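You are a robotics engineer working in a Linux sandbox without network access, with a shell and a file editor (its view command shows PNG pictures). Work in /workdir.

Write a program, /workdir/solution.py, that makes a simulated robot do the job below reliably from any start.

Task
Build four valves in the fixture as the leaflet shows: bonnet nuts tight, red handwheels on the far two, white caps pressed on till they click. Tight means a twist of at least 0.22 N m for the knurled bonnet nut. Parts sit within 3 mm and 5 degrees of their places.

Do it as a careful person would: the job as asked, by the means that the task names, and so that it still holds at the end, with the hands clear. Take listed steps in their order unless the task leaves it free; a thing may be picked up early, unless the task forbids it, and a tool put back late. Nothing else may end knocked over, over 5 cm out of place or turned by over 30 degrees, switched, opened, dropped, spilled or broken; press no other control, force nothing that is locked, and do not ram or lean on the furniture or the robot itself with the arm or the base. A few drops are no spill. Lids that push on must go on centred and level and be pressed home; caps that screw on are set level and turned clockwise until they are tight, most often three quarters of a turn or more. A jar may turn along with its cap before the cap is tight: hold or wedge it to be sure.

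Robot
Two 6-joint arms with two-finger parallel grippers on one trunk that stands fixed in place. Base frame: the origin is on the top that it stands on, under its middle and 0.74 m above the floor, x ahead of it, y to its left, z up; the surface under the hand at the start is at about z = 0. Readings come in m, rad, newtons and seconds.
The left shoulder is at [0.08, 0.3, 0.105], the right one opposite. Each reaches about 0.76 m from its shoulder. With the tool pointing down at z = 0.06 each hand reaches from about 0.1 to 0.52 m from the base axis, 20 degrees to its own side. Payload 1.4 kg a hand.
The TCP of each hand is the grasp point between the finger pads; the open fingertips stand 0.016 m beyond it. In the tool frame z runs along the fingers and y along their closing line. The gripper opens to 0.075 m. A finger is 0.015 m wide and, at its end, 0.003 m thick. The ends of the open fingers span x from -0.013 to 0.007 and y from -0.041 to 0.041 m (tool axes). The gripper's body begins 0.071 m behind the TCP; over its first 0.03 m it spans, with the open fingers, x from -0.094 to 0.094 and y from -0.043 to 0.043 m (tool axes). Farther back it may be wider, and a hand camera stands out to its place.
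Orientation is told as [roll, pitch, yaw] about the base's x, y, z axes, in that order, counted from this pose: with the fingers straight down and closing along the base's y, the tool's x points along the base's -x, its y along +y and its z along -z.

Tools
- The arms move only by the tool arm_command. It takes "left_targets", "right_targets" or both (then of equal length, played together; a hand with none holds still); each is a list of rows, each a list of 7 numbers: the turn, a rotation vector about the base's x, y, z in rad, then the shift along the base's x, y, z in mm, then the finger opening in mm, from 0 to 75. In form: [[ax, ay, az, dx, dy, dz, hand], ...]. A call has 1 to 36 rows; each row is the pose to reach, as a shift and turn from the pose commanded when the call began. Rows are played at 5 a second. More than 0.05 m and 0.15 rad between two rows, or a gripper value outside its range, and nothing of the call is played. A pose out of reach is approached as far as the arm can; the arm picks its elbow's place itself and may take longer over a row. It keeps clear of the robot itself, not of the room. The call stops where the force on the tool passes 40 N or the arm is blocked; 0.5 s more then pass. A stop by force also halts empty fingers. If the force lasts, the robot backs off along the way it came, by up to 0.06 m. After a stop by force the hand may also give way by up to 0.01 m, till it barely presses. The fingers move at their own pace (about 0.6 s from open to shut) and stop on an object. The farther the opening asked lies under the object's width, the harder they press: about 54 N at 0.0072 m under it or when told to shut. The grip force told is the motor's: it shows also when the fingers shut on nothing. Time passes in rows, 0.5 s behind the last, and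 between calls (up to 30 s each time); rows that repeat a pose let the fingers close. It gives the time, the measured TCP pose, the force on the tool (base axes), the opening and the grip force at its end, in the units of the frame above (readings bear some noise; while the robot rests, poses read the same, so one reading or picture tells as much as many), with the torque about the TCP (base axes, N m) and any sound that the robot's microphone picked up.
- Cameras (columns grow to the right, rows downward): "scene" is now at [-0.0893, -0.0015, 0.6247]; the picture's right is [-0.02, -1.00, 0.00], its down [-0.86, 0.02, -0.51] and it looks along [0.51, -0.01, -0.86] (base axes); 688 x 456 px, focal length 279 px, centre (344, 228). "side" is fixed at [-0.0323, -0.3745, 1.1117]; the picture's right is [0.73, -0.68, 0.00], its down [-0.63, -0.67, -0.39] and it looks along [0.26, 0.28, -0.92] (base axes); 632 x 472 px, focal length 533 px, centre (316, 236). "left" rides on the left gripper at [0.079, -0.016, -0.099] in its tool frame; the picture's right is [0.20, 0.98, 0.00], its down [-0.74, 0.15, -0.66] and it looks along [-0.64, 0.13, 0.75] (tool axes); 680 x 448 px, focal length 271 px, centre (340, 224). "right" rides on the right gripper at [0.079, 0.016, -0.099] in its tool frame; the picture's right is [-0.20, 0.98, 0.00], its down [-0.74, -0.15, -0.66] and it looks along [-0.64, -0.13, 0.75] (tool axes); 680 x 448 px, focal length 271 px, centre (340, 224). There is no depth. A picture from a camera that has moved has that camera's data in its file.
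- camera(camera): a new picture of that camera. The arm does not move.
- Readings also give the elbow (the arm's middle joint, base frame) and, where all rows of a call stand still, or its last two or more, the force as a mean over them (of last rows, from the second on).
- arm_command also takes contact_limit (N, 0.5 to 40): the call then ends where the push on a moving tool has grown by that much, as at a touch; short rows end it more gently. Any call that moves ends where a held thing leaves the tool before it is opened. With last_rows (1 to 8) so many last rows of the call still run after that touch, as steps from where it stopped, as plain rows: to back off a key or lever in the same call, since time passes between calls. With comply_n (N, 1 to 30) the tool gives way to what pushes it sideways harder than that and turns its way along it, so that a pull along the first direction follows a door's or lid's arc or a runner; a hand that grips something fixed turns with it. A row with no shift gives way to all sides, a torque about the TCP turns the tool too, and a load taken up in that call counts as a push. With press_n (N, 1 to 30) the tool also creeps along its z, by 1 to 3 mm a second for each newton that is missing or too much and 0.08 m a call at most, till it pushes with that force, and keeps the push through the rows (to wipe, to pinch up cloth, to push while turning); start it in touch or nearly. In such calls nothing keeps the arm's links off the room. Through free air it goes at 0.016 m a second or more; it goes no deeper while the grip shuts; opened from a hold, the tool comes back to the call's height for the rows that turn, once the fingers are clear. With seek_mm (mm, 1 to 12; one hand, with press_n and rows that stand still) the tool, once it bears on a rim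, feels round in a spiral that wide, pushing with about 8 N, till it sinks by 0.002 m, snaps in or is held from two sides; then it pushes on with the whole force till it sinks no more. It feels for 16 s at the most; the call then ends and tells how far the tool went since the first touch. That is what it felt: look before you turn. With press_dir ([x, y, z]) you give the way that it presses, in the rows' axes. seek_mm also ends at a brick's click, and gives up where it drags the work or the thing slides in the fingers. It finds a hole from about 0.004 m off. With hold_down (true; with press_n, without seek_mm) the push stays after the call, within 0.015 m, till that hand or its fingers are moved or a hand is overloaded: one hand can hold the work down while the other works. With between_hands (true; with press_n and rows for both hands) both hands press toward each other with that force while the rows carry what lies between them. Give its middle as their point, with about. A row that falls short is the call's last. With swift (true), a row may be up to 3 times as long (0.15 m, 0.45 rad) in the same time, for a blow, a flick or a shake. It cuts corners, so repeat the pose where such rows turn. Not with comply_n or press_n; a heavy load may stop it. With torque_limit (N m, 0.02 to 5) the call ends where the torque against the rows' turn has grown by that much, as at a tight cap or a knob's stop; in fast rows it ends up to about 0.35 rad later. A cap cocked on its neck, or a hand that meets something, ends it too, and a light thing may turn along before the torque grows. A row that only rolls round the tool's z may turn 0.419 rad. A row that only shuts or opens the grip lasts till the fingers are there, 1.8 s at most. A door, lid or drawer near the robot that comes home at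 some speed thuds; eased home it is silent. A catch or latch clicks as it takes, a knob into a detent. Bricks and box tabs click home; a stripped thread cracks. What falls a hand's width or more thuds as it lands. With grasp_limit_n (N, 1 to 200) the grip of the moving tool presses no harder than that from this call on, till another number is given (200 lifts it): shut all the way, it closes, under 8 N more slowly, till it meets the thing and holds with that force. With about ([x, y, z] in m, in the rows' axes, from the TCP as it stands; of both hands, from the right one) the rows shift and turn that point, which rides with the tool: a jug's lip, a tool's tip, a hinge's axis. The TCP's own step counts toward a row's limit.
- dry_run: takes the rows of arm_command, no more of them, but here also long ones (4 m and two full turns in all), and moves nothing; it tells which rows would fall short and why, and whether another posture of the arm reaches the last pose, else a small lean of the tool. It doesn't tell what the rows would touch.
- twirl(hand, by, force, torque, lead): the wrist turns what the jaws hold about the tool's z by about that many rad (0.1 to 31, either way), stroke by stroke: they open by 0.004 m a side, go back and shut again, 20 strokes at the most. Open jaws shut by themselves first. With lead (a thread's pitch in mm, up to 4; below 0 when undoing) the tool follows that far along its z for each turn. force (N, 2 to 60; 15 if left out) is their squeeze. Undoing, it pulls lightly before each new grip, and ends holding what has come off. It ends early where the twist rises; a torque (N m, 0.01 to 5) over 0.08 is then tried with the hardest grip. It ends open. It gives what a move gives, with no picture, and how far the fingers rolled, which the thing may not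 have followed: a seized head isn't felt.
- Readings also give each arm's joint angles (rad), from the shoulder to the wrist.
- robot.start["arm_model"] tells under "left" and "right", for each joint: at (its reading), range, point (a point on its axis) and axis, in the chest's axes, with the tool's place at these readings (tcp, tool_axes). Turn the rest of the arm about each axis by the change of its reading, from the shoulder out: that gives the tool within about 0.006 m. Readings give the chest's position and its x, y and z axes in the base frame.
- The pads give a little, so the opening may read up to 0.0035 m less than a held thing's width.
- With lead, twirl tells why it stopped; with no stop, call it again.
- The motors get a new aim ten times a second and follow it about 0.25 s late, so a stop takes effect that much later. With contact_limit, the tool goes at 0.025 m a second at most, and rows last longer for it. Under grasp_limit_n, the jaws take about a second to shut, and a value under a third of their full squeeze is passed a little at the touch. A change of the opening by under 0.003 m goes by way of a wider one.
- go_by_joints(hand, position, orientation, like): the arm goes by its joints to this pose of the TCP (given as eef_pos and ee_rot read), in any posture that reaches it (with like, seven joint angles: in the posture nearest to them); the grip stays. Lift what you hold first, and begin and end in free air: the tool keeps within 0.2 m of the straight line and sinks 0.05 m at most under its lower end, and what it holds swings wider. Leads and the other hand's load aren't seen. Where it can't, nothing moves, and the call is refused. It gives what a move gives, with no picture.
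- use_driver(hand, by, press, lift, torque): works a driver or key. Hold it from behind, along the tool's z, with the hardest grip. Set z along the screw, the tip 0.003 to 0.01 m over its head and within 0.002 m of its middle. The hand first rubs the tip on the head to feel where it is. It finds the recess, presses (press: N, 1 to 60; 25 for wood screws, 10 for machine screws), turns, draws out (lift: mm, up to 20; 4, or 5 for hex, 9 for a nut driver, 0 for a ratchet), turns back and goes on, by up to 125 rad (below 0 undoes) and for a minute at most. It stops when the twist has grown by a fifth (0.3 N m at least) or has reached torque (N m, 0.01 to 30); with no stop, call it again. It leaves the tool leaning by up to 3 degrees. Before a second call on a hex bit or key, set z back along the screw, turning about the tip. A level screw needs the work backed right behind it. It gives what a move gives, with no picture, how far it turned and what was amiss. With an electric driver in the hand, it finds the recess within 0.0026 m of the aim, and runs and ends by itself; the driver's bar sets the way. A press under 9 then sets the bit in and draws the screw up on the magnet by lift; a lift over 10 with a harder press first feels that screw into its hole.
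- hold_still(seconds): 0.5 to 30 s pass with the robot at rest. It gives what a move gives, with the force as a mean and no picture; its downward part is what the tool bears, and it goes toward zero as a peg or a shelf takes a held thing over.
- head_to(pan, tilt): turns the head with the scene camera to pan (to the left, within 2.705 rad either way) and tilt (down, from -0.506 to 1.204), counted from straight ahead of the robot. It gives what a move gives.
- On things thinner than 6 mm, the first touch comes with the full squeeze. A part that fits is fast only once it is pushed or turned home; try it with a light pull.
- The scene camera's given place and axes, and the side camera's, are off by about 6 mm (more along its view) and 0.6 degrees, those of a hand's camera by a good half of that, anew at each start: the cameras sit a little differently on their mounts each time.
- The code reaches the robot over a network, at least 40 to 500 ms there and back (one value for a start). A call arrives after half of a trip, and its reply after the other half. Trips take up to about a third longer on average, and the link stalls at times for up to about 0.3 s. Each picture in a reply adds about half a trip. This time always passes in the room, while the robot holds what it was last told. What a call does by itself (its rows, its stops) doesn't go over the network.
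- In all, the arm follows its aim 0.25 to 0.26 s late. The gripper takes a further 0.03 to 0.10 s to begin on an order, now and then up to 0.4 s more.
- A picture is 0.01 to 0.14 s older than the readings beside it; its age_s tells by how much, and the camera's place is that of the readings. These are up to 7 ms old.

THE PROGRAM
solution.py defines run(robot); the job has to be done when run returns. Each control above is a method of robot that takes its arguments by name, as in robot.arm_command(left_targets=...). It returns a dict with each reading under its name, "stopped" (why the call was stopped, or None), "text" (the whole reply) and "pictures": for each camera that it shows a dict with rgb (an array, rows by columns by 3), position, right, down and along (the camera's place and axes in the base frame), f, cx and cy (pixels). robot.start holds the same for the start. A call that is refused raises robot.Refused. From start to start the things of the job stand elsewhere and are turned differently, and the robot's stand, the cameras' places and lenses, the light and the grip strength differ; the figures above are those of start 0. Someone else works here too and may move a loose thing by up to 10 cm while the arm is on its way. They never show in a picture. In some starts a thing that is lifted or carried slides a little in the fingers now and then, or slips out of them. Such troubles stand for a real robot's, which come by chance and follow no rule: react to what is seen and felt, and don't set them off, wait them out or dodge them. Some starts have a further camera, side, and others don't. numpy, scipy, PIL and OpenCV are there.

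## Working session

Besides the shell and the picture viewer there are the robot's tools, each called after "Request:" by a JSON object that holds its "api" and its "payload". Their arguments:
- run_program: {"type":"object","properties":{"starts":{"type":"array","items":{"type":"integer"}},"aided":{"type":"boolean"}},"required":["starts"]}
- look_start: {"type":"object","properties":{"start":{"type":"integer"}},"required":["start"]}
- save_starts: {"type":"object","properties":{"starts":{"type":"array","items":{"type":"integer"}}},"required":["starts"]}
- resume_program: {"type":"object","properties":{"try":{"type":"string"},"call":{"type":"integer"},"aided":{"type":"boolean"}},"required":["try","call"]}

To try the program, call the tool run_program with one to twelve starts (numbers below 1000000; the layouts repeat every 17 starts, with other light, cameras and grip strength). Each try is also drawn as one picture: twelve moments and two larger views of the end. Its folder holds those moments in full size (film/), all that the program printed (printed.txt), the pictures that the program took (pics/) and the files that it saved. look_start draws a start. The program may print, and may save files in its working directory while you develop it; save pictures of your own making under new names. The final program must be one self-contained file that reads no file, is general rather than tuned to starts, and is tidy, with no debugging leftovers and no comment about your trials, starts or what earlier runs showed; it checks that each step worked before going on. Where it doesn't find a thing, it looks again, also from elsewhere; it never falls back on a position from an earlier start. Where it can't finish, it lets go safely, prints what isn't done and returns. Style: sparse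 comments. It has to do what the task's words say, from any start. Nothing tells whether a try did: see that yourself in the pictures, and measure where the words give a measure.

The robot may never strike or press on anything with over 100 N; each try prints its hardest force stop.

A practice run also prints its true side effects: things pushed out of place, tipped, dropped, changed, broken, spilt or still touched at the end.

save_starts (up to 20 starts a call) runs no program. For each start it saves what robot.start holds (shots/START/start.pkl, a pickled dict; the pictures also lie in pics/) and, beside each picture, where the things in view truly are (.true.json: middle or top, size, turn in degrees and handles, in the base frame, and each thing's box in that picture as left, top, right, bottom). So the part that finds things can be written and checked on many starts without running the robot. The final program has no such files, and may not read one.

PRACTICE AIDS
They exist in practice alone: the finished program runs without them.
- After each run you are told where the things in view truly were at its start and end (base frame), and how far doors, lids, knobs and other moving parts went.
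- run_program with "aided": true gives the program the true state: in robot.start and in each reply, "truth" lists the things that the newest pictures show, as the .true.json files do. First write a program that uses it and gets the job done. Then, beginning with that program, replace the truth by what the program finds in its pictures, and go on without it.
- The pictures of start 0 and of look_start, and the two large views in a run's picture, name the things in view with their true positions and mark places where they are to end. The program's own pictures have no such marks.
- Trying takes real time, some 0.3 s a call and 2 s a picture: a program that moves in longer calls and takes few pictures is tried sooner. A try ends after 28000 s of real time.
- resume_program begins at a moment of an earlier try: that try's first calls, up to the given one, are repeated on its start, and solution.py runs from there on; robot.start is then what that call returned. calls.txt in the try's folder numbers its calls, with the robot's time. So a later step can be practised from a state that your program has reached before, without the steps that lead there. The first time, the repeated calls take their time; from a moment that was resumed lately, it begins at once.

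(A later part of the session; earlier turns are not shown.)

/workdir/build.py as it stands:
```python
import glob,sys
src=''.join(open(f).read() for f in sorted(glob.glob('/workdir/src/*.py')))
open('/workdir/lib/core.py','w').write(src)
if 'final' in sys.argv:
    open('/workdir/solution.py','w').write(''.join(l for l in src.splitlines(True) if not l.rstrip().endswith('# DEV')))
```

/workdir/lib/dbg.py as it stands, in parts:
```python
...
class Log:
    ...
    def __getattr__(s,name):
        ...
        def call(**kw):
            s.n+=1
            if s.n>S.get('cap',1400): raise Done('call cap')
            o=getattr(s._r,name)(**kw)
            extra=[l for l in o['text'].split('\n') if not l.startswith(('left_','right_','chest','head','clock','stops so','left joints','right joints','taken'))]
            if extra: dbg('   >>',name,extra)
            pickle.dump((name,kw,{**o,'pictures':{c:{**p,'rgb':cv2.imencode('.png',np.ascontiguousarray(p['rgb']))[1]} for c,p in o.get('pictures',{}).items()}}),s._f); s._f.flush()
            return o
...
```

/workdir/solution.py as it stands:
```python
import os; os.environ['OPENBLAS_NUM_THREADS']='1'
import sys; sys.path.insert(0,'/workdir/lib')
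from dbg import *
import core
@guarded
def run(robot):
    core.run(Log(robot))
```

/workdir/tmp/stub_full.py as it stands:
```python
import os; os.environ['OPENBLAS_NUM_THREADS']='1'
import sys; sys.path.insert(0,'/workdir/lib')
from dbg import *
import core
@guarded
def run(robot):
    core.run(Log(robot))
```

```bash
cd /workdir; sed -n 1,140p src/b_vis.py
```

```text
# ---------------------------------------------------------------- models of the fixture, the parts and the hand

PLATE_TOP = 0.0142
NESTS = np.array([[0.048, 0.055], [0.048, -0.055], [-0.048, 0.055], [-0.048, -0.055]])
PLATE = np.array([[-0.1029, -0.1041, 0], [0.0794, 0.1041, PLATE_TOP]])
LABEL = np.array([[-0.1, -0.048, PLATE_TOP], [-0.085, 0.048, PLATE_TOP]])
LUGS = np.array([[-0.026, -0.126, 0], [0.003, 0.126, 0.008]])
BLOCKS = np.array([[[x + cx - dx, y + s * cy - dy, PLATE_TOP], [x + cx + dx, y + s * cy + dy, PLATE_TOP + 0.011]]
                   for x, y in NESTS for s in (-1, 1)
                   for cx, cy, dx, dy in ((-0.02115, 0.02165, 0.00887, 0.00936), (0.0158, 0.0235, 0.0035, 0.0085))])
FINGER = np.array([[-24.8, 0, -8.1], [-5.8, 0, 15.3], [4.9, 0.1, 15.6], [5.8, 2.6, 15.7], [6.5, 7.2, -12.6],
                   [7.9, 23.3, -54.8]]) / 1000


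def corners(box):
    return np.array(list(itertools.product(*np.transpose(box))))


def points_along(a, b, count, sign):
    """Edge rows: point, tangent, and +1 or -1 if the left side is brighter or darker (0: unknown)."""
    a, b = np.asarray(a), np.asarray(b)
    return np.c_[np.linspace(a, b, count + 2)[1:-1], np.tile([*unit(b - a), sign], (count, 1))]


def all_block_edges():
    """Edge rows, each with a face that must look at the eye and one that must look away."""
    rows, normals = [], np.array([[0, 1, 0], [-1, 0, 0], [0, -1, 0], [1, 0, 0], [0, 1, 0]])
    for (x0, y0, z0), (x1, y1, z1) in BLOCKS:
        ring = [(x1, y1), (x0, y1), (x0, y0), (x1, y0), (x1, y1)]
        for a, b, face, following in zip(ring, ring[1:], normals, normals[1:]):
            count = 5 if gap(a, b) > 0.012 else 2
            for start, end, n, front, back in (((*a, z1), (*b, z1), count, UP, -UP), ((*a, z0), (*b, z0), count, face, -UP),
                                               ((*b, z0), (*b, z1), 2, face, following), ((*b, z1), (*b, z0), 2, following, face)):
                rows.append(np.c_[points_along(start, end, n, 1), np.tile([*front, *back], (n, 1))])
    return np.vstack(rows)


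BLOCK_EDGES = all_block_edges()


def block_edges(eye):
    toward = eye - BLOCK_EDGES[:, :3]
    return BLOCK_EDGES[((toward * BLOCK_EDGES[:, 7:10]).sum(1) > 0) & ((toward * BLOCK_EDGES[:, 10:]).sum(1) < 0)]


def open_finger_edges(width):
    outlines = [((FINGER + [0, width / 2, 0]) * [1, s, 1], s) for s in (1, -1)]
    return np.vstack([points_along(a, b, count, s) for outline, s in outlines
                      for a, b, count in zip(outline, outline[1:], (14, 5, 2, 10, 12))])


def hand_hulls(width):
    tip = np.vstack([FINGER[:5], [[0.0065, 0, -0.0126], [-0.028, 0.007, -0.0126], [-0.0058, 0.0026, 0.0153]]])
    root = np.vstack([corners([[-0.028, 0, -0.0126], [0.0065, 0.0072, -0.0126]]),
                      corners([[-0.07, 0, -0.075], [0.008, 0.027, -0.06]])])
    rail = corners([[-0.094, -0.05 - width / 4, -0.15], [0.01, 0.05 + width / 4, -0.06]])
    return [(hull + [0, width / 2, 0]) * [1, s, 1] for hull in (tip, root) for s in (1, -1)] + [rail]


def hand_balls(width, camera):
    """Balls (x, y, z, radius) in the tool frame that fill the fingers, the gripper and its camera."""
    finger = [(x, y, z, y) for y, z, xs in ((1.6, 14.2, (-6, -1, 4.5)), (2.4, 6, (-12, -4, 4)), (3.2, -4, (-20, -8, 3)),
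                                            (4.5, -16, (-28, -13, 2)), (7.5, -30, (-36, -18, 0)),
                                            (11, -47, (-46, -25, -3)), (14, -66, (-60, -33, -6))) for x in xs]
    finger = np.array(finger) / 1000 + [0, width / 2, 0, 0]
    body = [(x, y, -88, 17) for x in (-77, -44, -10) for y in (-32, 0, 32)] + [(-93, y, -62, 4) for y in (-36, 36)]
    body += [(-44, 0, z, 42) for z in (-125, -166)] + [(35, 0, -125, 22), (86, 1000 * camera[1], -108, 27)]
    return np.vstack([finger, finger * [1, -1, 1, 1], np.array(body) / 1000])


class Shape:
    """A part, in mm: cylinders (axis, radius, from, to); circular marks (axis, radius, height, contrast sign); grips
    (axis, place on it, diameter), the usual one first; the ways it lies when fallen (tilt, side; degrees); and for a
    flat part the face that is hollow (its height, a radius in the hollow, one beside it)."""

    def __init__(self, cylinders, marks, grips, falls, hollow=None):
        self.cylinders = [(np.roll(np.eye(3), 2 - axis, 0), r / 1000, a / 1000, b / 1000) for axis, r, a, b in cylinders]
        self.marks = np.vstack([self.circle(np.roll(np.eye(3), 2 - axis, 0), r / 1000, z / 1000, sign, 16 + 4 * int(r / 2))
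                                for axis, r, z, sign in marks])
        self.grips = [(np.eye(3)[axis], place / 1000, width / 1000) for axis, place, width in grips]
        _, self.grip, self.width = self.grips[0]
        self.falls, self.hollow = np.radians(falls), hollow and [size / 1000 for size in hollow]
        self.round = all(cylinder[0] == 2 for cylinder in cylinders)
        self.hulls = [np.vstack([self.circle(A, r, z, 0, 20)[:, :3] for z in (a, b)]) for A, r, a, b in self.cylinders]
        self.points = np.vstack(self.hulls)
        self.foot, self.top = self.points[:, 2].min(), self.points[:, 2].max()
        self.middle, self.radius = UP * (self.foot + self.top) / 2, gap(self.points, (0, 0)).max()

    @staticmethod
    def circle(A, radius, z, sign, count):
        angles = np.arange(count) * 2 * np.pi / count
        c, s = np.cos(angles), np.sin(angles)
        return np.c_[np.c_[radius * c, radius * s, z + 0 * c] @ A, np.c_[-s, c, 0 * c] @ A, sign + 0 * c]

    def hides(self, points, eye):
        hidden = np.zeros(len(points), bool)
        for A, radius, z0, z1 in self.cylinders:
            p, d = points @ A.T, unit(eye - points) @ A.T + 1e-9
            a, b = (d[:, :2] ** 2).sum(1), (p[:, :2] * d[:, :2]).sum(1)
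            half = np.sqrt(np.maximum(b ** 2 - a * ((p[:, :2] ** 2).sum(1) - (radius - 1e-4) ** 2), 0))
            ends = np.sort((np.array([z0 + 1e-4, z1 - 1e-4]) - p[:, 2:]) / d[:, 2:], 1)
            enter, leave = np.maximum((-b - half) / a, ends[:, 0]), np.minimum((-b + half) / a, ends[:, 1])
            hidden |= leave > np.maximum(enter, 0)
        return hidden

    def edges(self, eye):
        rows = [self.marks]
        for A, radius, z0, z1 in self.cylinders:
            x, y, _ = A @ eye
            if np.hypot(x, y) > 2 * radius and z1 - z0 > 0.012 and radius < 0.02:
                for s in (1, -1):
                    angle = np.arctan2(y, x) + s * np.arccos(radius / np.hypot(x, y))
                    side = radius * (np.cos(angle) * A[0] + np.sin(angle) * A[1])
                    rows.append(points_along(side + z0 * A[2], side + z1 * A[2], int((z1 - z0) / 0.0018), 0))
        rows = np.vstack(rows)
        return rows[~self.hides(rows[:, :3], eye)]

    def distance(self, points):
        nearest = np.inf
        for A, radius, z0, z1 in self.cylinders:
            p = points @ A.T
            out, over = np.hypot(p[..., 0], p[..., 1]) - radius, np.maximum(z0 - p[..., 2], p[..., 2] - z1)
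            nearest = np.minimum(nearest, np.hypot(np.maximum(out, 0), np.maximum(over, 0)) + np.minimum(np.maximum(out, over), 0))
        return nearest

    def resting(self, R, place, level=0.0):
        """The pose with this orientation whose middle is over the place and that touches the level."""
        return pose(R, [*(place[:2] - (R @ self.middle)[:2]), level - (self.points @ R[2]).min()])


PIPE = Shape([(0, 10.55, 14, 23), (0, 11.5, 23, 36.2), (0, 10.3, 36.2, 37.5)], [(0, 6.7, 37.5, -1), (0, 11.5, 36.2, 0)], [(0, 30, 23)], [])
WHEEL = Shape([(2, 22, 0, 13.1), (2, 9.3, 13.1, 13.9)],
              [(2, 17.2, 13.1, -1), (2, 9.3, 13.9, 1), (2, 4.4, 13.9, -1), (2, 4.4, 0, 1), (2, 9.3, 0, 0), (2, 17.2, 0, 0)],
              [(2, 12, 45)], [(90, 0)], (13.1, 13, 7))
SHAPES = {
    "body": Shape([(1, 10.55, -24, 24), (1, 11.5, -36.8, -24), (1, 11.5, 24, 36.8), (1, 10.3, -38.1, -36.8), (1, 10.3, 36.8, 38.1),
                   (0, 10.55, -22.5, 0), (0, 11.5, -35.5, -22.5), (0, 10.3, -36.8, -35.5), (2, 6, -12.4, -9), (2, 12.5, 4.5, 16.4),
                   (2, 15, 16.4, 24.5), (2, 13.9, 24.5, 37.4), (2, 12.8, 37.4, 38.6)],
```

```bash
cd /workdir; sed -i "s/S.get('cap',1400)/S.get('cap',1700)/" lib/dbg.py; python3 build.py; cp tmp/stub_full.py solution.py; rm -rf tmp/src_023; cp -r src tmp/src_023; df -h /workdir | tail -1; du -sh runs
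```

```text
/dev/vda        252G   15G   68G  18% /
12G	runs
```

Request:
{"api": "run_program", "payload": {"starts": [61,78,73,65,51,52,53,55,58,60,62,67], "aided": true}}

```text
start 61: the program ran to its end; ended at 1627 s after 1047 calls; force stops 0; side effects: none; picture: runs/023_start61/film.png
truly, at the start (base frame, m): nickel-plated valve body middle [0.153, 0.04, 0.025], turned 96.0 degrees; valve spindle middle [0.401, 0.153, 0.032], turned 66.0 degrees; red handwheel middle [0.405, -0.41, 0.007], turned 153.0 degrees; nickel-plated valve body middle [0.491, 0.072, 0.025], turned -35.0 degrees; valve spindle middle [0.506, -0.248, 0.032], turned -91.0 degrees; red handwheel middle [0.378, -0.684, 0.007], turned -124.0 degrees; nickel-plated valve body middle [0.155, -0.418, 0.025], turned 45.0 degrees; valve spindle middle [0.229, 0.191, 0.032], turned -97.0 degrees; blue handwheel middle [0.477, -0.68, 0.007], turned -104.0 degrees; nickel-plated valve body middle [0.127, -0.532, 0.025], turned -33.0 degrees; valve spindle middle [0.033, -0.14, 0.015], turned 6.0 degrees; blue handwheel middle [0.38, -0.504, 0.007], turned -131.0 degrees; knurled bonnet nut middle [0.175, -0.123, 0.009], turned -135.0 degrees; white spindle cap middle [0.258, -0.071, 0.007], turned -173.0 degrees; knurled bonnet nut middle [0.506, -0.319, 0.009], turned 120.0 degrees; white spindle cap middle [0.495, -0.129, 0.007], turned -98.0 degrees
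truly, at the end (base frame, m): nickel-plated valve body middle [0.262, -0.305, 0.039], turned -92.0 degrees; valve spindle middle [0.37, -0.305, 0.075], turned 4.0 degrees; red handwheel middle [0.37, -0.305, 0.09], turned -178.0 degrees; nickel-plated valve body middle [0.262, -0.195, 0.039], turned -91.0 degrees; valve spindle middle [0.274, -0.306, 0.075], turned -98.0 degrees; red handwheel middle [0.37, -0.195, 0.09], turned -64.0 degrees; nickel-plated valve body middle [0.358, -0.305, 0.039], turned -92.0 degrees; valve spindle middle [0.274, -0.194, 0.075], turned -147.0 degrees; blue handwheel middle [0.274, -0.195, 0.09], turned -45.0 degrees; nickel-plated valve body middle [0.358, -0.195, 0.039], turned -91.0 degrees; valve spindle middle [0.37, -0.196, 0.075], turned -105.0 degrees; blue handwheel middle [0.274, -0.305, 0.09], turned -101.0 degrees; knurled bonnet nut middle [0.274, -0.195, 0.066], turned 58.0 degrees; white spindle cap middle [0.274, -0.194, 0.104], turned 172.0 degrees; knurled bonnet nut middle [0.274, -0.305, 0.066], turned -123.0 degrees; white spindle cap middle [0.274, -0.306, 0.104], turned -98.0 degrees
the way is out of reach; trying again
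the body slipped out of the fingers; trying again
the part is not where it was seen; trying again
body: done
spindle: done
nut: done
red wheel: done
blue wheel: done
cap: done

start 78: the program ran to its end; ended at 1599 s after 936 calls; force stops 0; side effects: none; picture: runs/023_start78/film.png
truly, at the start (base frame, m): nickel-plated valve body middle [0.153, 0.04, 0.025], turned 96.0 degrees; valve spindle middle [0.401, 0.153, 0.032], turned 66.0 degrees; red handwheel middle [0.405, -0.41, 0.007], turned 153.0 degrees; nickel-plated valve body middle [0.491, 0.072, 0.025], turned -35.0 degrees; valve spindle middle [0.506, -0.248, 0.032], turned -91.0 degrees; red handwheel middle [0.378, -0.684, 0.007], turned -124.0 degrees; nickel-plated valve body middle [0.155, -0.418, 0.025], turned 45.0 degrees; valve spindle middle [0.229, 0.191, 0.032], turned -97.0 degrees; blue handwheel middle [0.477, -0.68, 0.007], turned -104.0 degrees; nickel-plated valve body middle [0.127, -0.532, 0.025], turned -33.0 degrees; valve spindle middle [0.033, -0.14, 0.015], turned 6.0 degrees; blue handwheel middle [0.38, -0.504, 0.007], turned -131.0 degrees; knurled bonnet nut middle [0.175, -0.123, 0.009], turned -135.0 degrees; white spindle cap middle [0.258, -0.071, 0.007], turned -173.0 degrees; knurled bonnet nut middle [0.506, -0.319, 0.009], turned 120.0 degrees; white spindle cap middle [0.495, -0.129, 0.007], turned -98.0 degrees
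truly, at the end (base frame, m): nickel-plated valve body middle [0.262, -0.305, 0.039], turned -92.0 degrees; valve spindle middle [0.37, -0.305, 0.075], turned 10.0 degrees; red handwheel middle [0.37, -0.305, 0.09], turned -177.0 degrees; nickel-plated valve body middle [0.358, -0.195, 0.039], turned -92.0 degrees; valve spindle middle [0.274, -0.305, 0.075], turned -84.0 degrees; red handwheel middle [0.369, -0.196, 0.09], turned -64.0 degrees; nickel-plated valve body middle [0.262, -0.196, 0.039], turned -91.0 degrees; valve spindle middle [0.275, -0.196, 0.075], turned -141.0 degrees; blue handwheel middle [0.275, -0.196, 0.09], turned -20.0 degrees; nickel-plated valve body middle [0.358, -0.305, 0.039], turned -92.0 degrees; valve spindle middle [0.369, -0.196, 0.075], turned -51.0 degrees; blue handwheel middle [0.274, -0.305, 0.09], turned -101.0 degrees; knurled bonnet nut middle [0.274, -0.196, 0.066], turned -62.0 degrees; white spindle cap middle [0.274, -0.305, 0.104], turned 142.0 degrees; knurled bonnet nut middle [0.274, -0.305, 0.066], turned -121.0 degrees; white spindle cap middle [0.275, -0.196, 0.104], turned -82.0 degrees
the way is out of reach; trying again
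the part is not where it was seen; trying again
the fingers did not close on the spindle; trying again
the part is not where it was seen; trying again
body: done
spindle: done
nut: done
red wheel: done
blue wheel: done
cap: done

start 73: the program ran to its end; ended at 1313 s after 798 calls; force stops 0; side effects: none; picture: runs/023_start73/film.png
truly, at the start (base frame, m): nickel-plated valve body middle [0.264, 0.354, 0.025], turned -84.0 degrees; valve spindle middle [0.181, 0.229, 0.032], turned -88.0 degrees; red handwheel middle [0.244, -0.108, 0.007], turned 160.0 degrees; nickel-plated valve body middle [0.143, 0.133, 0.025], turned 83.0 degrees; valve spindle middle [0.587, 0.223, 0.032], turned 61.0 degrees; red handwheel middle [0.488, -0.317, 0.007], turned 162.0 degrees; nickel-plated valve body middle [0.176, -0.195, 0.025], turned 152.0 degrees; valve spindle middle [0.417, 0.218, 0.032], turned -92.0 degrees; blue handwheel middle [0.362, -0.385, 0.007], turned 150.0 degrees; nickel-plated valve body middle [0.273, -0.218, 0.025], turned 73.0 degrees; valve spindle middle [0.419, 0.264, 0.032], turned 113.0 degrees; blue handwheel middle [0.414, -0.144, 0.007], turned 140.0 degrees; knurled bonnet nut middle [0.18, -0.036, 0.009], turned -115.0 degrees; white spindle cap middle [0.441, 0.112, 0.007], turned -101.0 degrees; knurled bonnet nut middle [0.14, -0.107, 0.009], turned 66.0 degrees; white spindle cap middle [0.483, 0.068, 0.007], turned 54.0 degrees
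truly, at the end (base frame, m): nickel-plated valve body middle [0.262, 0.105, 0.039], turned -91.0 degrees; valve spindle middle [0.274, 0.105, 0.075], turned -148.0 degrees; red handwheel middle [0.369, -0.005, 0.09], turned 115.0 degrees; nickel-plated valve body middle [0.358, 0.105, 0.039], turned -91.0 degrees; valve spindle middle [0.37, -0.005, 0.075], turned 16.0 degrees; red handwheel middle [0.37, 0.105, 0.09], turned 178.0 degrees; nickel-plated valve body middle [0.358, -0.005, 0.039], turned -91.0 degrees; valve spindle middle [0.37, 0.105, 0.075], turned -60.0 degrees; blue handwheel middle [0.273, -0.007, 0.09], turned 180.0 degrees; nickel-plated valve body middle [0.261, -0.006, 0.039], turned -91.0 degrees; valve spindle middle [0.273, -0.007, 0.075], turned 50.0 degrees; blue handwheel middle [0.273, 0.105, 0.09], turned 169.0 degrees; knurled bonnet nut middle [0.37, 0.105, 0.066], turned 3.0 degrees; white spindle cap middle [0.273, -0.007, 0.104], turned -117.0 degrees; knurled bonnet nut middle [0.274, 0.105, 0.066], turned -73.0 degrees; white spindle cap middle [0.37, 0.105, 0.104], turned 98.0 degrees
the part is not where it was seen; trying again
body: done
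spindle: done
nut: done
red wheel: done
blue wheel: done
cap: done

start 65: the program ran to its end; ended at 1689 s after 972 calls; force stops 0; side effects: none; picture: runs/023_start65/film.png
truly, at the start (base frame, m): nickel-plated valve body middle [0.248, 0.48, 0.025], turned -34.0 degrees; valve spindle middle [0.521, 0.445, 0.032], turned 1.0 degrees; red handwheel middle [0.571, -0.087, 0.007], turned -126.0 degrees; nickel-plated valve body middle [0.183, 0.268, 0.025], turned 176.0 degrees; valve spindle middle [0.428, 0.265, 0.032], turned -4.0 degrees; red handwheel middle [0.354, -0.26, 0.007], turned -34.0 degrees; nickel-plated valve body middle [0.513, 0.151, 0.025], turned 70.0 degrees; valve spindle middle [0.163, 0.153, 0.032], turned -74.0 degrees; blue handwheel middle [0.413, -0.382, 0.007], turned 170.0 degrees; nickel-plated valve body middle [0.245, -0.167, 0.025], turned 175.0 degrees; valve spindle middle [0.324, 0.547, 0.032], turned 9.0 degrees; blue handwheel middle [0.426, -0.077, 0.007], turned -89.0 degrees; knurled bonnet nut middle [0.498, -0.007, 0.009], turned 38.0 degrees; white spindle cap middle [0.515, 0.269, 0.007], turned 131.0 degrees; knurled bonnet nut middle [0.162, -0.042, 0.009], turned -68.0 degrees; white spindle cap middle [0.411, 0.523, 0.007], turned -92.0 degrees
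truly, at the end (base frame, m): nickel-plated valve body middle [0.262, 0.155, 0.039], turned -92.0 degrees; valve spindle middle [0.37, 0.155, 0.075], turned -39.0 degrees; red handwheel middle [0.37, 0.155, 0.09], turned -21.0 degrees; nickel-plated valve body middle [0.358, 0.045, 0.039], turned -91.0 degrees; valve spindle middle [0.274, 0.046, 0.075], turned -51.0 degrees; red handwheel middle [0.37, 0.045, 0.09], turned 11.0 degrees; nickel-plated valve body middle [0.262, 0.045, 0.039], turned -91.0 degrees; valve spindle middle [0.275, 0.155, 0.075], turned -101.0 degrees; blue handwheel middle [0.274, 0.045, 0.09], turned -130.0 degrees; nickel-plated valve body middle [0.358, 0.155, 0.039], turned -91.0 degrees; valve spindle middle [0.37, 0.045, 0.075], turned -53.0 degrees; blue handwheel middle [0.274, 0.155, 0.09], turned -74.0 degrees; knurled bonnet nut middle [0.37, 0.155, 0.066], turned -128.0 degrees; white spindle cap middle [0.275, 0.155, 0.104], turned 100.0 degrees; knurled bonnet nut middle [0.274, 0.155, 0.066], turned 170.0 degrees; white spindle cap middle [0.37, 0.155, 0.104], turned -137.0 degrees
the nut does not go into its seat; trying again
body: done
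spindle: done
nut: done
red wheel: done
blue wheel: done
cap: done

start 51: the program ran to its end; ended at 1599 s after 862 calls; force stops 0; side effects: none; picture: runs/023_start51/film.png
truly, at the start (base frame, m): nickel-plated valve body middle [0.154, 0.183, 0.025], turned 84.0 degrees; valve spindle middle [0.23, 0.155, 0.032], turned -124.0 degrees; red handwheel middle [0.504, -0.164, 0.007], turned -139.0 degrees; nickel-plated valve body middle [0.507, 0.026, 0.025], turned -171.0 degrees; valve spindle middle [0.149, -0.073, 0.032], turned 61.0 degrees; red handwheel middle [0.428, -0.568, 0.007], turned 162.0 degrees; nickel-plated valve body middle [0.215, -0.239, 0.025], turned 51.0 degrees; valve spindle middle [0.305, 0.235, 0.032], turned 175.0 degrees; blue handwheel middle [0.407, -0.482, 0.007], turned -148.0 degrees; nickel-plated valve body middle [0.561, -0.4, 0.025], turned 163.0 degrees; valve spindle middle [0.432, 0.195, 0.032], turned -13.0 degrees; blue handwheel middle [0.473, -0.246, 0.007], turned 26.0 degrees; knurled bonnet nut middle [0.149, -0.138, 0.009], turned -115.0 degrees; white spindle cap middle [0.341, 0.38, 0.007], turned 129.0 degrees; knurled bonnet nut middle [0.351, -0.222, 0.009], turned 127.0 degrees; white spindle cap middle [0.141, 0.283, 0.007], turned 174.0 degrees
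truly, at the end (base frame, m): nickel-plated valve body middle [0.357, 0.005, 0.039], turned -91.0 degrees; red handwheel middle [0.37, -0.105, 0.09], turned -155.0 degrees; nickel-plated valve body middle [0.262, 0.005, 0.039], turned -91.0 degrees; valve spindle middle [0.37, 0.005, 0.075], turned 97.0 degrees; red handwheel middle [0.37, 0.005, 0.09], turned -93.0 degrees; nickel-plated valve body middle [0.358, -0.105, 0.039], turned -91.0 degrees; valve spindle middle [0.37, -0.105, 0.075], turned 129.0 degrees; blue handwheel middle [0.274, 0.005, 0.09], turned -103.0 degrees; nickel-plated valve body middle [0.262, -0.105, 0.039], turned -91.0 degrees; valve spindle middle [0.274, -0.105, 0.075], turned -31.0 degrees; blue handwheel middle [0.273, -0.106, 0.09], turned 26.0 degrees; knurled bonnet nut middle [0.274, 0.005, 0.066], turned 79.0 degrees; white spindle cap middle [0.37, 0.005, 0.104], turned 84.0 degrees; knurled bonnet nut middle [0.37, 0.005, 0.066], turned -11.0 degrees; white spindle cap middle [0.37, -0.105, 0.104], turned 114.0 degrees; knurled bonnet nut middle [0.37, -0.105, 0.066], turned -122.0 degrees
body: done
spindle: done
nut: done
red wheel: done
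blue wheel: done
cap: done

start 52: the program ran to its end; ended at 1240 s after 756 calls; force stops 0; side effects: none; picture: runs/023_start52/film.png
truly, at the start (base frame, m): nickel-plated valve body middle [0.484, 0.385, 0.025], turned -83.0 degrees; valve spindle middle [0.22, 0.519, 0.032], turned -30.0 degrees; red handwheel middle [0.324, -0.056, 0.007], turned 78.0 degrees; nickel-plated valve body middle [0.411, -0.028, 0.025], turned -99.0 degrees; valve spindle middle [0.411, 0.34, 0.032], turned -153.0 degrees; red handwheel middle [0.503, -0.23, 0.007], turned 5.0 degrees; nickel-plated valve body middle [0.065, 0.112, 0.025], turned -145.0 degrees; valve spindle middle [0.22, 0.395, 0.032], turned 97.0 degrees; blue handwheel middle [0.427, -0.331, 0.007], turned 127.0 degrees; nickel-plated valve body middle [0.027, -0.15, 0.025], turned 105.0 degrees; valve spindle middle [0.279, 0.539, 0.032], turned 68.0 degrees; blue handwheel middle [0.427, -0.164, 0.007], turned -68.0 degrees; knurled bonnet nut middle [0.209, -0.143, 0.009], turned 146.0 degrees; white spindle cap middle [0.36, 0.517, 0.007], turned -34.0 degrees; knurled bonnet nut middle [0.091, -0.051, 0.009], turned -114.0 degrees; white spindle cap middle [0.401, 0.226, 0.007], turned 88.0 degrees
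truly, at the end (base frame, m): nickel-plated valve body middle [0.212, 0.155, 0.039], turned -92.0 degrees; valve spindle middle [0.32, 0.043, 0.075], turned -122.0 degrees; red handwheel middle [0.32, 0.155, 0.09], turned 78.0 degrees; nickel-plated valve body middle [0.308, 0.155, 0.039], turned -91.0 degrees; red handwheel middle [0.319, 0.043, 0.09], turned 65.0 degrees; nickel-plated valve body middle [0.212, 0.045, 0.039], turned -91.0 degrees; valve spindle middle [0.224, 0.156, 0.075], turned -11.0 degrees; blue handwheel middle [0.223, 0.044, 0.09], turned 172.0 degrees; nickel-plated valve body middle [0.308, 0.044, 0.039], turned -91.0 degrees; valve spindle middle [0.224, 0.044, 0.075], turned -35.0 degrees; blue handwheel middle [0.223, 0.155, 0.09], turned -23.0 degrees; knurled bonnet nut middle [0.224, 0.155, 0.066], turned -20.0 degrees; white spindle cap middle [0.32, 0.155, 0.104], turned -124.0 degrees; knurled bonnet nut middle [0.32, 0.155, 0.066], turned -10.0 degrees; white spindle cap middle [0.224, 0.156, 0.104], turned 73.0 degrees; knurled bonnet nut middle [0.32, 0.044, 0.066], turned -14.0 degrees
body: done
spindle: done
nut: done
red wheel: done
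blue wheel: done
cap: done

start 53: the program ran to its end; ended at 1255 s after 749 calls; force stops 0; side effects: none; picture: runs/023_start53/film.png
truly, at the start (base frame, m): nickel-plated valve body middle [0.233, 0.406, 0.025], turned -165.0 degrees; valve spindle middle [0.471, 0.112, 0.032], turned -110.0 degrees; red handwheel middle [0.448, -0.085, 0.007], turned 16.0 degrees; nickel-plated valve body middle [0.09, 0.14, 0.025], turned -26.0 degrees; valve spindle middle [0.401, 0.498, 0.032], turned -129.0 degrees; red handwheel middle [0.231, -0.274, 0.007], turned 7.0 degrees; nickel-plated valve body middle [0.213, -0.162, 0.025], turned -43.0 degrees; valve spindle middle [0.46, 0.174, 0.032], turned -93.0 degrees; blue handwheel middle [0.461, -0.397, 0.007], turned -157.0 degrees; nickel-plated valve body middle [0.162, -0.049, 0.025], turned 117.0 degrees; valve spindle middle [0.524, 0.305, 0.032], turned -142.0 degrees; blue handwheel middle [0.438, -0.221, 0.007], turned 113.0 degrees; knurled bonnet nut middle [0.503, 0.002, 0.009], turned -87.0 degrees; white spindle cap middle [0.178, 0.225, 0.007], turned -69.0 degrees; knurled bonnet nut middle [0.309, -0.104, 0.009], turned 66.0 degrees; white spindle cap middle [0.502, 0.219, 0.007], turned -77.0 degrees
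truly, at the end (base frame, m): nickel-plated valve body middle [0.358, 0.105, 0.039], turned -92.0 degrees; valve spindle middle [0.369, -0.006, 0.075], turned -108.0 degrees; red handwheel middle [0.369, 0.104, 0.09], turned 45.0 degrees; nickel-plated valve body middle [0.358, -0.006, 0.039], turned -91.0 degrees; valve spindle middle [0.274, 0.106, 0.075], turned 160.0 degrees; red handwheel middle [0.369, -0.006, 0.09], turned 82.0 degrees; nickel-plated valve body middle [0.262, -0.004, 0.039], turned -91.0 degrees; valve spindle middle [0.275, -0.004, 0.075], turned -142.0 degrees; blue handwheel middle [0.274, 0.105, 0.09], turned -96.0 degrees; nickel-plated valve body middle [0.262, 0.105, 0.039], turned -91.0 degrees; valve spindle middle [0.369, 0.104, 0.075], turned -178.0 degrees; blue handwheel middle [0.274, -0.004, 0.09], turned 114.0 degrees; knurled bonnet nut middle [0.37, 0.104, 0.066], turned 61.0 degrees; white spindle cap middle [0.274, 0.106, 0.104], turned -145.0 degrees; knurled bonnet nut middle [0.274, 0.105, 0.066], turned -77.0 degrees; white spindle cap middle [0.369, 0.104, 0.104], turned -92.0 degrees
body: done
spindle: done
nut: done
red wheel: done
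blue wheel: done
cap: done

start 55: the program ran to its end; ended at 1625 s after 1154 calls; force stops 0; side effects: none; picture: runs/023_start55/film.png
truly, at the start (base frame, m): nickel-plated valve body middle [0.07, 0.47, 0.025], turned -130.0 degrees; valve spindle middle [0.201, 0.61, 0.032], turned 130.0 degrees; red handwheel middle [0.446, 0.172, 0.007], turned 154.0 degrees; nickel-plated valve body middle [0.459, 0.642, 0.025], turned 62.0 degrees; valve spindle middle [0.416, 0.409, 0.032], turned 159.0 degrees; red handwheel middle [0.442, -0.123, 0.007], turned -137.0 degrees; nickel-plated valve body middle [0.167, 0.244, 0.025], turned -82.0 degrees; valve spindle middle [0.198, 0.326, 0.032], turned -47.0 degrees; blue handwheel middle [0.254, -0.259, 0.007], turned -162.0 degrees; nickel-plated valve body middle [0.338, 0.004, 0.025], turned -68.0 degrees; valve spindle middle [0.475, 0.259, 0.032], turned 66.0 degrees; blue handwheel middle [0.456, 0.074, 0.007], turned 47.0 degrees; knurled bonnet nut middle [0.208, 0.126, 0.009], turned 131.0 degrees; white spindle cap middle [0.5, 0.414, 0.007], turned 71.0 degrees; knurled bonnet nut middle [0.499, -0.005, 0.009], turned -178.0 degrees; white spindle cap middle [0.302, 0.485, 0.007], turned -20.0 degrees
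truly, at the end (base frame, m): nickel-plated valve body middle [0.358, 0.305, 0.039], turned -91.0 degrees; valve spindle middle [0.273, 0.305, 0.075], turned 54.0 degrees; red handwheel middle [0.369, 0.305, 0.09], turned 137.0 degrees; nickel-plated valve body middle [0.358, 0.195, 0.039], turned -91.0 degrees; valve spindle middle [0.369, 0.305, 0.075], turned 150.0 degrees; red handwheel middle [0.369, 0.195, 0.09], turned -120.0 degrees; nickel-plated valve body middle [0.262, 0.305, 0.039], turned -91.0 degrees; blue handwheel middle [0.274, 0.195, 0.09], turned -13.0 degrees; nickel-plated valve body middle [0.262, 0.195, 0.039], turned -91.0 degrees; blue handwheel middle [0.273, 0.306, 0.09], turned 63.0 degrees; knurled bonnet nut middle [0.37, 0.305, 0.066], turned -125.0 degrees; white spindle cap middle [0.273, 0.305, 0.104], turned 72.0 degrees; knurled bonnet nut middle [0.274, 0.195, 0.066], turned -31.0 degrees; white spindle cap middle [0.369, 0.195, 0.104], turned -34.0 degrees; knurled bonnet nut middle [0.274, 0.305, 0.066], turned 123.0 degrees; white spindle cap middle [0.274, 0.195, 0.104], turned 43.0 degrees
the nut does not go into its seat; trying again
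the nut is not between the fingers; trying again
body: done
spindle: done
nut: done
red wheel: done
blue wheel: done
cap: done

start 58: the program ran to its end; ended at 1509 s after 1010 calls; force stops 0; side effects: none; picture: runs/023_start58/film.png
truly, at the start (base frame, m): nickel-plated valve body middle [-0.003, 0.456, 0.025], turned -116.0 degrees; valve spindle middle [0.4, 0.395, 0.032], turned -106.0 degrees; red handwheel middle [0.391, 0.064, 0.007], turned -23.0 degrees; nickel-plated valve body middle [0.179, 0.323, 0.025], turned 1.0 degrees; valve spindle middle [0.357, 0.316, 0.032], turned 23.0 degrees; red handwheel middle [0.358, -0.132, 0.007], turned -77.0 degrees; nickel-plated valve body middle [0.116, 0.003, 0.025], turned 139.0 degrees; valve spindle middle [0.332, 0.525, 0.032], turned 15.0 degrees; blue handwheel middle [0.341, -0.306, 0.007], turned -18.0 degrees; nickel-plated valve body middle [0.187, -0.296, 0.025], turned 114.0 degrees; valve spindle middle [0.021, 0.146, 0.032], turned -180.0 degrees; blue handwheel middle [0.052, -0.122, 0.007], turned 65.0 degrees; knurled bonnet nut middle [0.361, 0.218, 0.009], turned -121.0 degrees; white spindle cap middle [0.433, 0.479, 0.007], turned 114.0 degrees; knurled bonnet nut middle [0.292, -0.058, 0.009], turned -2.0 degrees; white spindle cap middle [0.375, 0.164, 0.007], turned 55.0 degrees
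truly, at the end (base frame, m): nickel-plated valve body middle [0.258, 0.205, 0.039], turned -91.0 degrees; red handwheel middle [0.27, 0.205, 0.09], turned -69.0 degrees; nickel-plated valve body middle [0.257, 0.095, 0.039], turned -91.0 degrees; red handwheel middle [0.27, 0.096, 0.09], turned -63.0 degrees; nickel-plated valve body middle [0.162, 0.205, 0.039], turned -91.0 degrees; valve spindle middle [0.27, 0.096, 0.075], turned -49.0 degrees; blue handwheel middle [0.174, 0.094, 0.09], turned 87.0 degrees; nickel-plated valve body middle [0.162, 0.094, 0.039], turned -91.0 degrees; valve spindle middle [0.174, 0.205, 0.075], turned -134.0 degrees; blue handwheel middle [0.174, 0.205, 0.09], turned 139.0 degrees; knurled bonnet nut middle [0.174, 0.205, 0.066], turned 87.0 degrees; white spindle cap middle [0.27, 0.205, 0.104], turned 52.0 degrees; knurled bonnet nut middle [0.27, 0.205, 0.066], turned 176.0 degrees; white spindle cap middle [0.27, 0.096, 0.104], turned 83.0 degrees; knurled bonnet nut middle [0.27, 0.095, 0.066], turned 31.0 degrees; white spindle cap middle [0.174, 0.094, 0.104], turned 58.0 degrees
the nut does not go into its seat; trying again
body: done
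spindle: done
nut: done
red wheel: done
blue wheel: done
cap: done

start 60: the program ran to its end; ended at 1373 s after 804 calls; force stops 0; side effects: none; picture: runs/023_start60/film.png
truly, at the start (base frame, m): nickel-plated valve body middle [0.328, 0.23, 0.025], turned 166.0 degrees; valve spindle middle [0.474, -0.043, 0.032], turned -15.0 degrees; red handwheel middle [0.505, -0.332, 0.007], turned -61.0 degrees; nickel-plated valve body middle [0.121, 0.005, 0.025], turned -154.0 degrees; valve spindle middle [0.53, -0.042, 0.032], turned -149.0 degrees; red handwheel middle [0.121, -0.486, 0.007], turned -43.0 degrees; nickel-plated valve body middle [0.503, -0.237, 0.025], turned -47.0 degrees; valve spindle middle [0.204, -0.087, 0.032], turned -122.0 degrees; blue handwheel middle [0.379, -0.73, 0.007], turned -24.0 degrees; nickel-plated valve body middle [0.161, -0.365, 0.025], turned -92.0 degrees; valve spindle middle [0.275, -0.033, 0.032], turned -98.0 degrees; blue handwheel middle [0.355, -0.559, 0.007], turned -125.0 degrees; knurled bonnet nut middle [0.429, -0.122, 0.009], turned 177.0 degrees; white spindle cap middle [0.175, -0.172, 0.007], turned 26.0 degrees; knurled bonnet nut middle [0.356, -0.45, 0.009], turned -78.0 degrees; white spindle cap middle [0.414, -0.042, 0.007], turned 144.0 degrees
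truly, at the end (base frame, m): nickel-plated valve body middle [0.358, -0.195, 0.039], turned -91.0 degrees; valve spindle middle [0.371, -0.306, 0.075], turned -16.0 degrees; red handwheel middle [0.369, -0.195, 0.09], turned -76.0 degrees; nickel-plated valve body middle [0.262, -0.195, 0.039], turned -91.0 degrees; valve spindle middle [0.37, -0.195, 0.075], turned -150.0 degrees; red handwheel middle [0.37, -0.306, 0.09], turned 61.0 degrees; nickel-plated valve body middle [0.262, -0.305, 0.039], turned -91.0 degrees; valve spindle middle [0.274, -0.305, 0.075], turned -176.0 degrees; blue handwheel middle [0.274, -0.196, 0.09], turned 36.0 degrees; nickel-plated valve body middle [0.358, -0.305, 0.039], turned -91.0 degrees; valve spindle middle [0.274, -0.196, 0.075], turned -100.0 degrees; blue handwheel middle [0.274, -0.305, 0.09], turned -96.0 degrees; knurled bonnet nut middle [0.274, -0.196, 0.066], turned -6.0 degrees; white spindle cap middle [0.274, -0.305, 0.104], turned -79.0 degrees; knurled bonnet nut middle [0.274, -0.305, 0.066], turned 145.0 degrees; white spindle cap middle [0.274, -0.196, 0.104], turned 159.0 degrees
the part is not where it was seen; trying again
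body: done
spindle: done
nut: done
red wheel: done
blue wheel: done
cap: done

start 62: the program ran to its end; ended at 1414 s after 833 calls; force stops 0; side effects: none; picture: runs/023_start62/film.png
truly, at the start (base frame, m): nickel-plated valve body middle [0.341, 0.48, 0.025], turned 177.0 degrees; valve spindle middle [0.167, 0.013, 0.032], turned 175.0 degrees; red handwheel middle [0.442, -0.014, 0.007], turned -11.0 degrees; nickel-plated valve body middle [0.501, 0.394, 0.025], turned -116.0 degrees; valve spindle middle [0.506, 0.307, 0.032], turned -131.0 degrees; red handwheel middle [0.523, -0.249, 0.007], turned -61.0 degrees; nickel-plated valve body middle [0.214, -0.217, 0.025], turned 151.0 degrees; valve spindle middle [0.268, 0.23, 0.032], turned 59.0 degrees; blue handwheel middle [0.431, -0.435, 0.007], turned -25.0 degrees; nickel-plated valve body middle [0.271, -0.357, 0.025], turned -14.0 degrees; valve spindle middle [0.42, 0.191, 0.032], turned -135.0 degrees; blue handwheel middle [0.344, -0.133, 0.007], turned 179.0 degrees; knurled bonnet nut middle [0.521, -0.013, 0.009], turned -134.0 degrees; white spindle cap middle [0.103, 0.168, 0.007], turned 145.0 degrees; knurled bonnet nut middle [0.458, 0.108, 0.009], turned 44.0 degrees; white spindle cap middle [0.522, 0.058, 0.007], turned -56.0 degrees
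truly, at the end (base frame, m): nickel-plated valve body middle [0.357, 0.105, 0.039], turned -91.0 degrees; valve spindle middle [0.274, 0.105, 0.075], turned -155.0 degrees; red handwheel middle [0.369, 0.104, 0.09], turned -50.0 degrees; nickel-plated valve body middle [0.261, 0.105, 0.039], turned -91.0 degrees; red handwheel middle [0.37, -0.005, 0.09], turned -45.0 degrees; nickel-plated valve body middle [0.262, -0.005, 0.039], turned -91.0 degrees; valve spindle middle [0.37, -0.005, 0.075], turned -30.0 degrees; blue handwheel middle [0.273, -0.005, 0.09], turned 4.0 degrees; nickel-plated valve body middle [0.358, -0.005, 0.039], turned -91.0 degrees; valve spindle middle [0.274, -0.005, 0.075], turned -166.0 degrees; blue handwheel middle [0.274, 0.105, 0.09], turned 150.0 degrees; knurled bonnet nut middle [0.37, 0.104, 0.066], turned 29.0 degrees; white spindle cap middle [0.37, -0.005, 0.104], turned 130.0 degrees; knurled bonnet nut middle [0.274, 0.105, 0.066], turned -154.0 degrees; white spindle cap middle [0.369, 0.105, 0.104], turned -26.0 degrees; knurled bonnet nut middle [0.274, -0.005, 0.066], turned 136.0 degrees
the body slipped out of the fingers; trying again
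the spindle slipped out of the fingers; trying again
body: done
spindle: done
nut: done
red wheel: done
blue wheel: done
cap: done

start 67: the program ran to its end; ended at 2959 s after 1700 calls; force stops 0; side effects: none; picture: runs/023_start67/film.png
truly, at the start (base frame, m): nickel-plated valve body middle [0.302, 0.197, 0.025], turned -2.0 degrees; valve spindle middle [0.522, 0.067, 0.032], turned 139.0 degrees; red handwheel middle [0.462, -0.244, 0.007], turned 17.0 degrees; nickel-plated valve body middle [0.145, -0.16, 0.025], turned -8.0 degrees; valve spindle middle [0.238, 0.02, 0.032], turned -10.0 degrees; red handwheel middle [0.287, -0.62, 0.007], turned -123.0 degrees; nickel-plated valve body middle [0.204, -0.333, 0.025], turned 63.0 degrees; valve spindle middle [0.277, -0.033, 0.032], turned 126.0 degrees; blue handwheel middle [0.589, -0.588, 0.007], turned -107.0 degrees; nickel-plated valve body middle [0.119, -0.451, 0.025], turned 147.0 degrees; valve spindle middle [0.42, 0.029, 0.037], turned 88.0 degrees; blue handwheel middle [0.45, -0.416, 0.007], turned -118.0 degrees; knurled bonnet nut middle [0.287, -0.409, 0.009], turned 134.0 degrees; white spindle cap middle [0.377, 0.172, 0.007], turned 24.0 degrees; knurled bonnet nut middle [0.453, -0.094, 0.009], turned -171.0 degrees; white spindle cap middle [0.057, 0.065, 0.007], turned 18.0 degrees
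truly, at the end (base frame, m): nickel-plated valve body middle [0.358, -0.205, 0.039], turned -91.0 degrees; valve spindle middle [0.37, -0.094, 0.075], turned 144.0 degrees; red handwheel middle [0.37, -0.095, 0.09], turned 17.0 degrees; nickel-plated valve body middle [0.262, -0.095, 0.039], turned -91.0 degrees; valve spindle middle [0.274, -0.206, 0.075], turned -57.0 degrees; red handwheel middle [0.369, -0.205, 0.09], turned -63.0 degrees; nickel-plated valve body middle [0.358, -0.095, 0.039], turned -91.0 degrees; valve spindle middle [0.369, -0.205, 0.075], turned 69.0 degrees; blue handwheel middle [0.273, -0.096, 0.09], turned -61.0 degrees; nickel-plated valve body middle [0.262, -0.205, 0.039], turned -92.0 degrees; valve spindle middle [0.273, -0.095, 0.075], turned 72.0 degrees; blue handwheel middle [0.274, -0.206, 0.09], turned -99.0 degrees; knurled bonnet nut middle [0.37, -0.205, 0.066], turned -18.0 degrees; white spindle cap middle [0.377, 0.172, 0.007], turned 24.0 degrees; knurled bonnet nut middle [0.37, -0.095, 0.066], turned 50.0 degrees; white spindle cap middle [0.057, 0.065, 0.007], turned 18.0 degrees
the body slipped out of the fingers; trying again
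the body slipped out of the fingers; trying again
the fingers did not close on the spindle; trying again
the fingers did not close on the spindle; trying again
the hand is blocked; trying again
the hand is blocked; trying again
the fingers did not close on the spindle; trying again
the hand is blocked; trying again
the hand is blocked; trying again
the nut does not go into its seat; trying again
the blue wheel is not between the fingers; trying again
the hand is blocked; trying again
the hand is blocked; trying again
the hand is blocked; trying again
the hand is blocked; trying again
the hand is blocked; trying again
the hand is blocked; trying again
the hand is blocked; trying again
the hand is blocked; trying again
the part is not where it was seen; trying again
the hand is blocked; trying again
the hand is blocked; trying again
the hand is blocked; trying again
the part is not where it was seen; trying again
the hand is blocked; trying again
the hand is blocked; trying again
the hand is blocked; trying again
the part is not where it was seen; trying again
the hand is blocked; trying again
the hand is blocked; trying again
the hand is blocked; trying again
the part is not where it was seen; trying again
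the hand is blocked; trying again
the hand is blocked; trying again
the hand is blocked; trying again
the part is not where it was seen; trying again
the hand is blocked; trying again
the hand is blocked; trying again
the hand is blocked; trying again
the part is not where it was seen; trying again
the hand is blocked; trying again
the hand is blocked; trying again
the hand is blocked; trying again
the part is not where it was seen; trying again
the hand is blocked; trying again
the part is not where it was seen; trying again
the hand is blocked; trying again
EXC Done('call cap')
```

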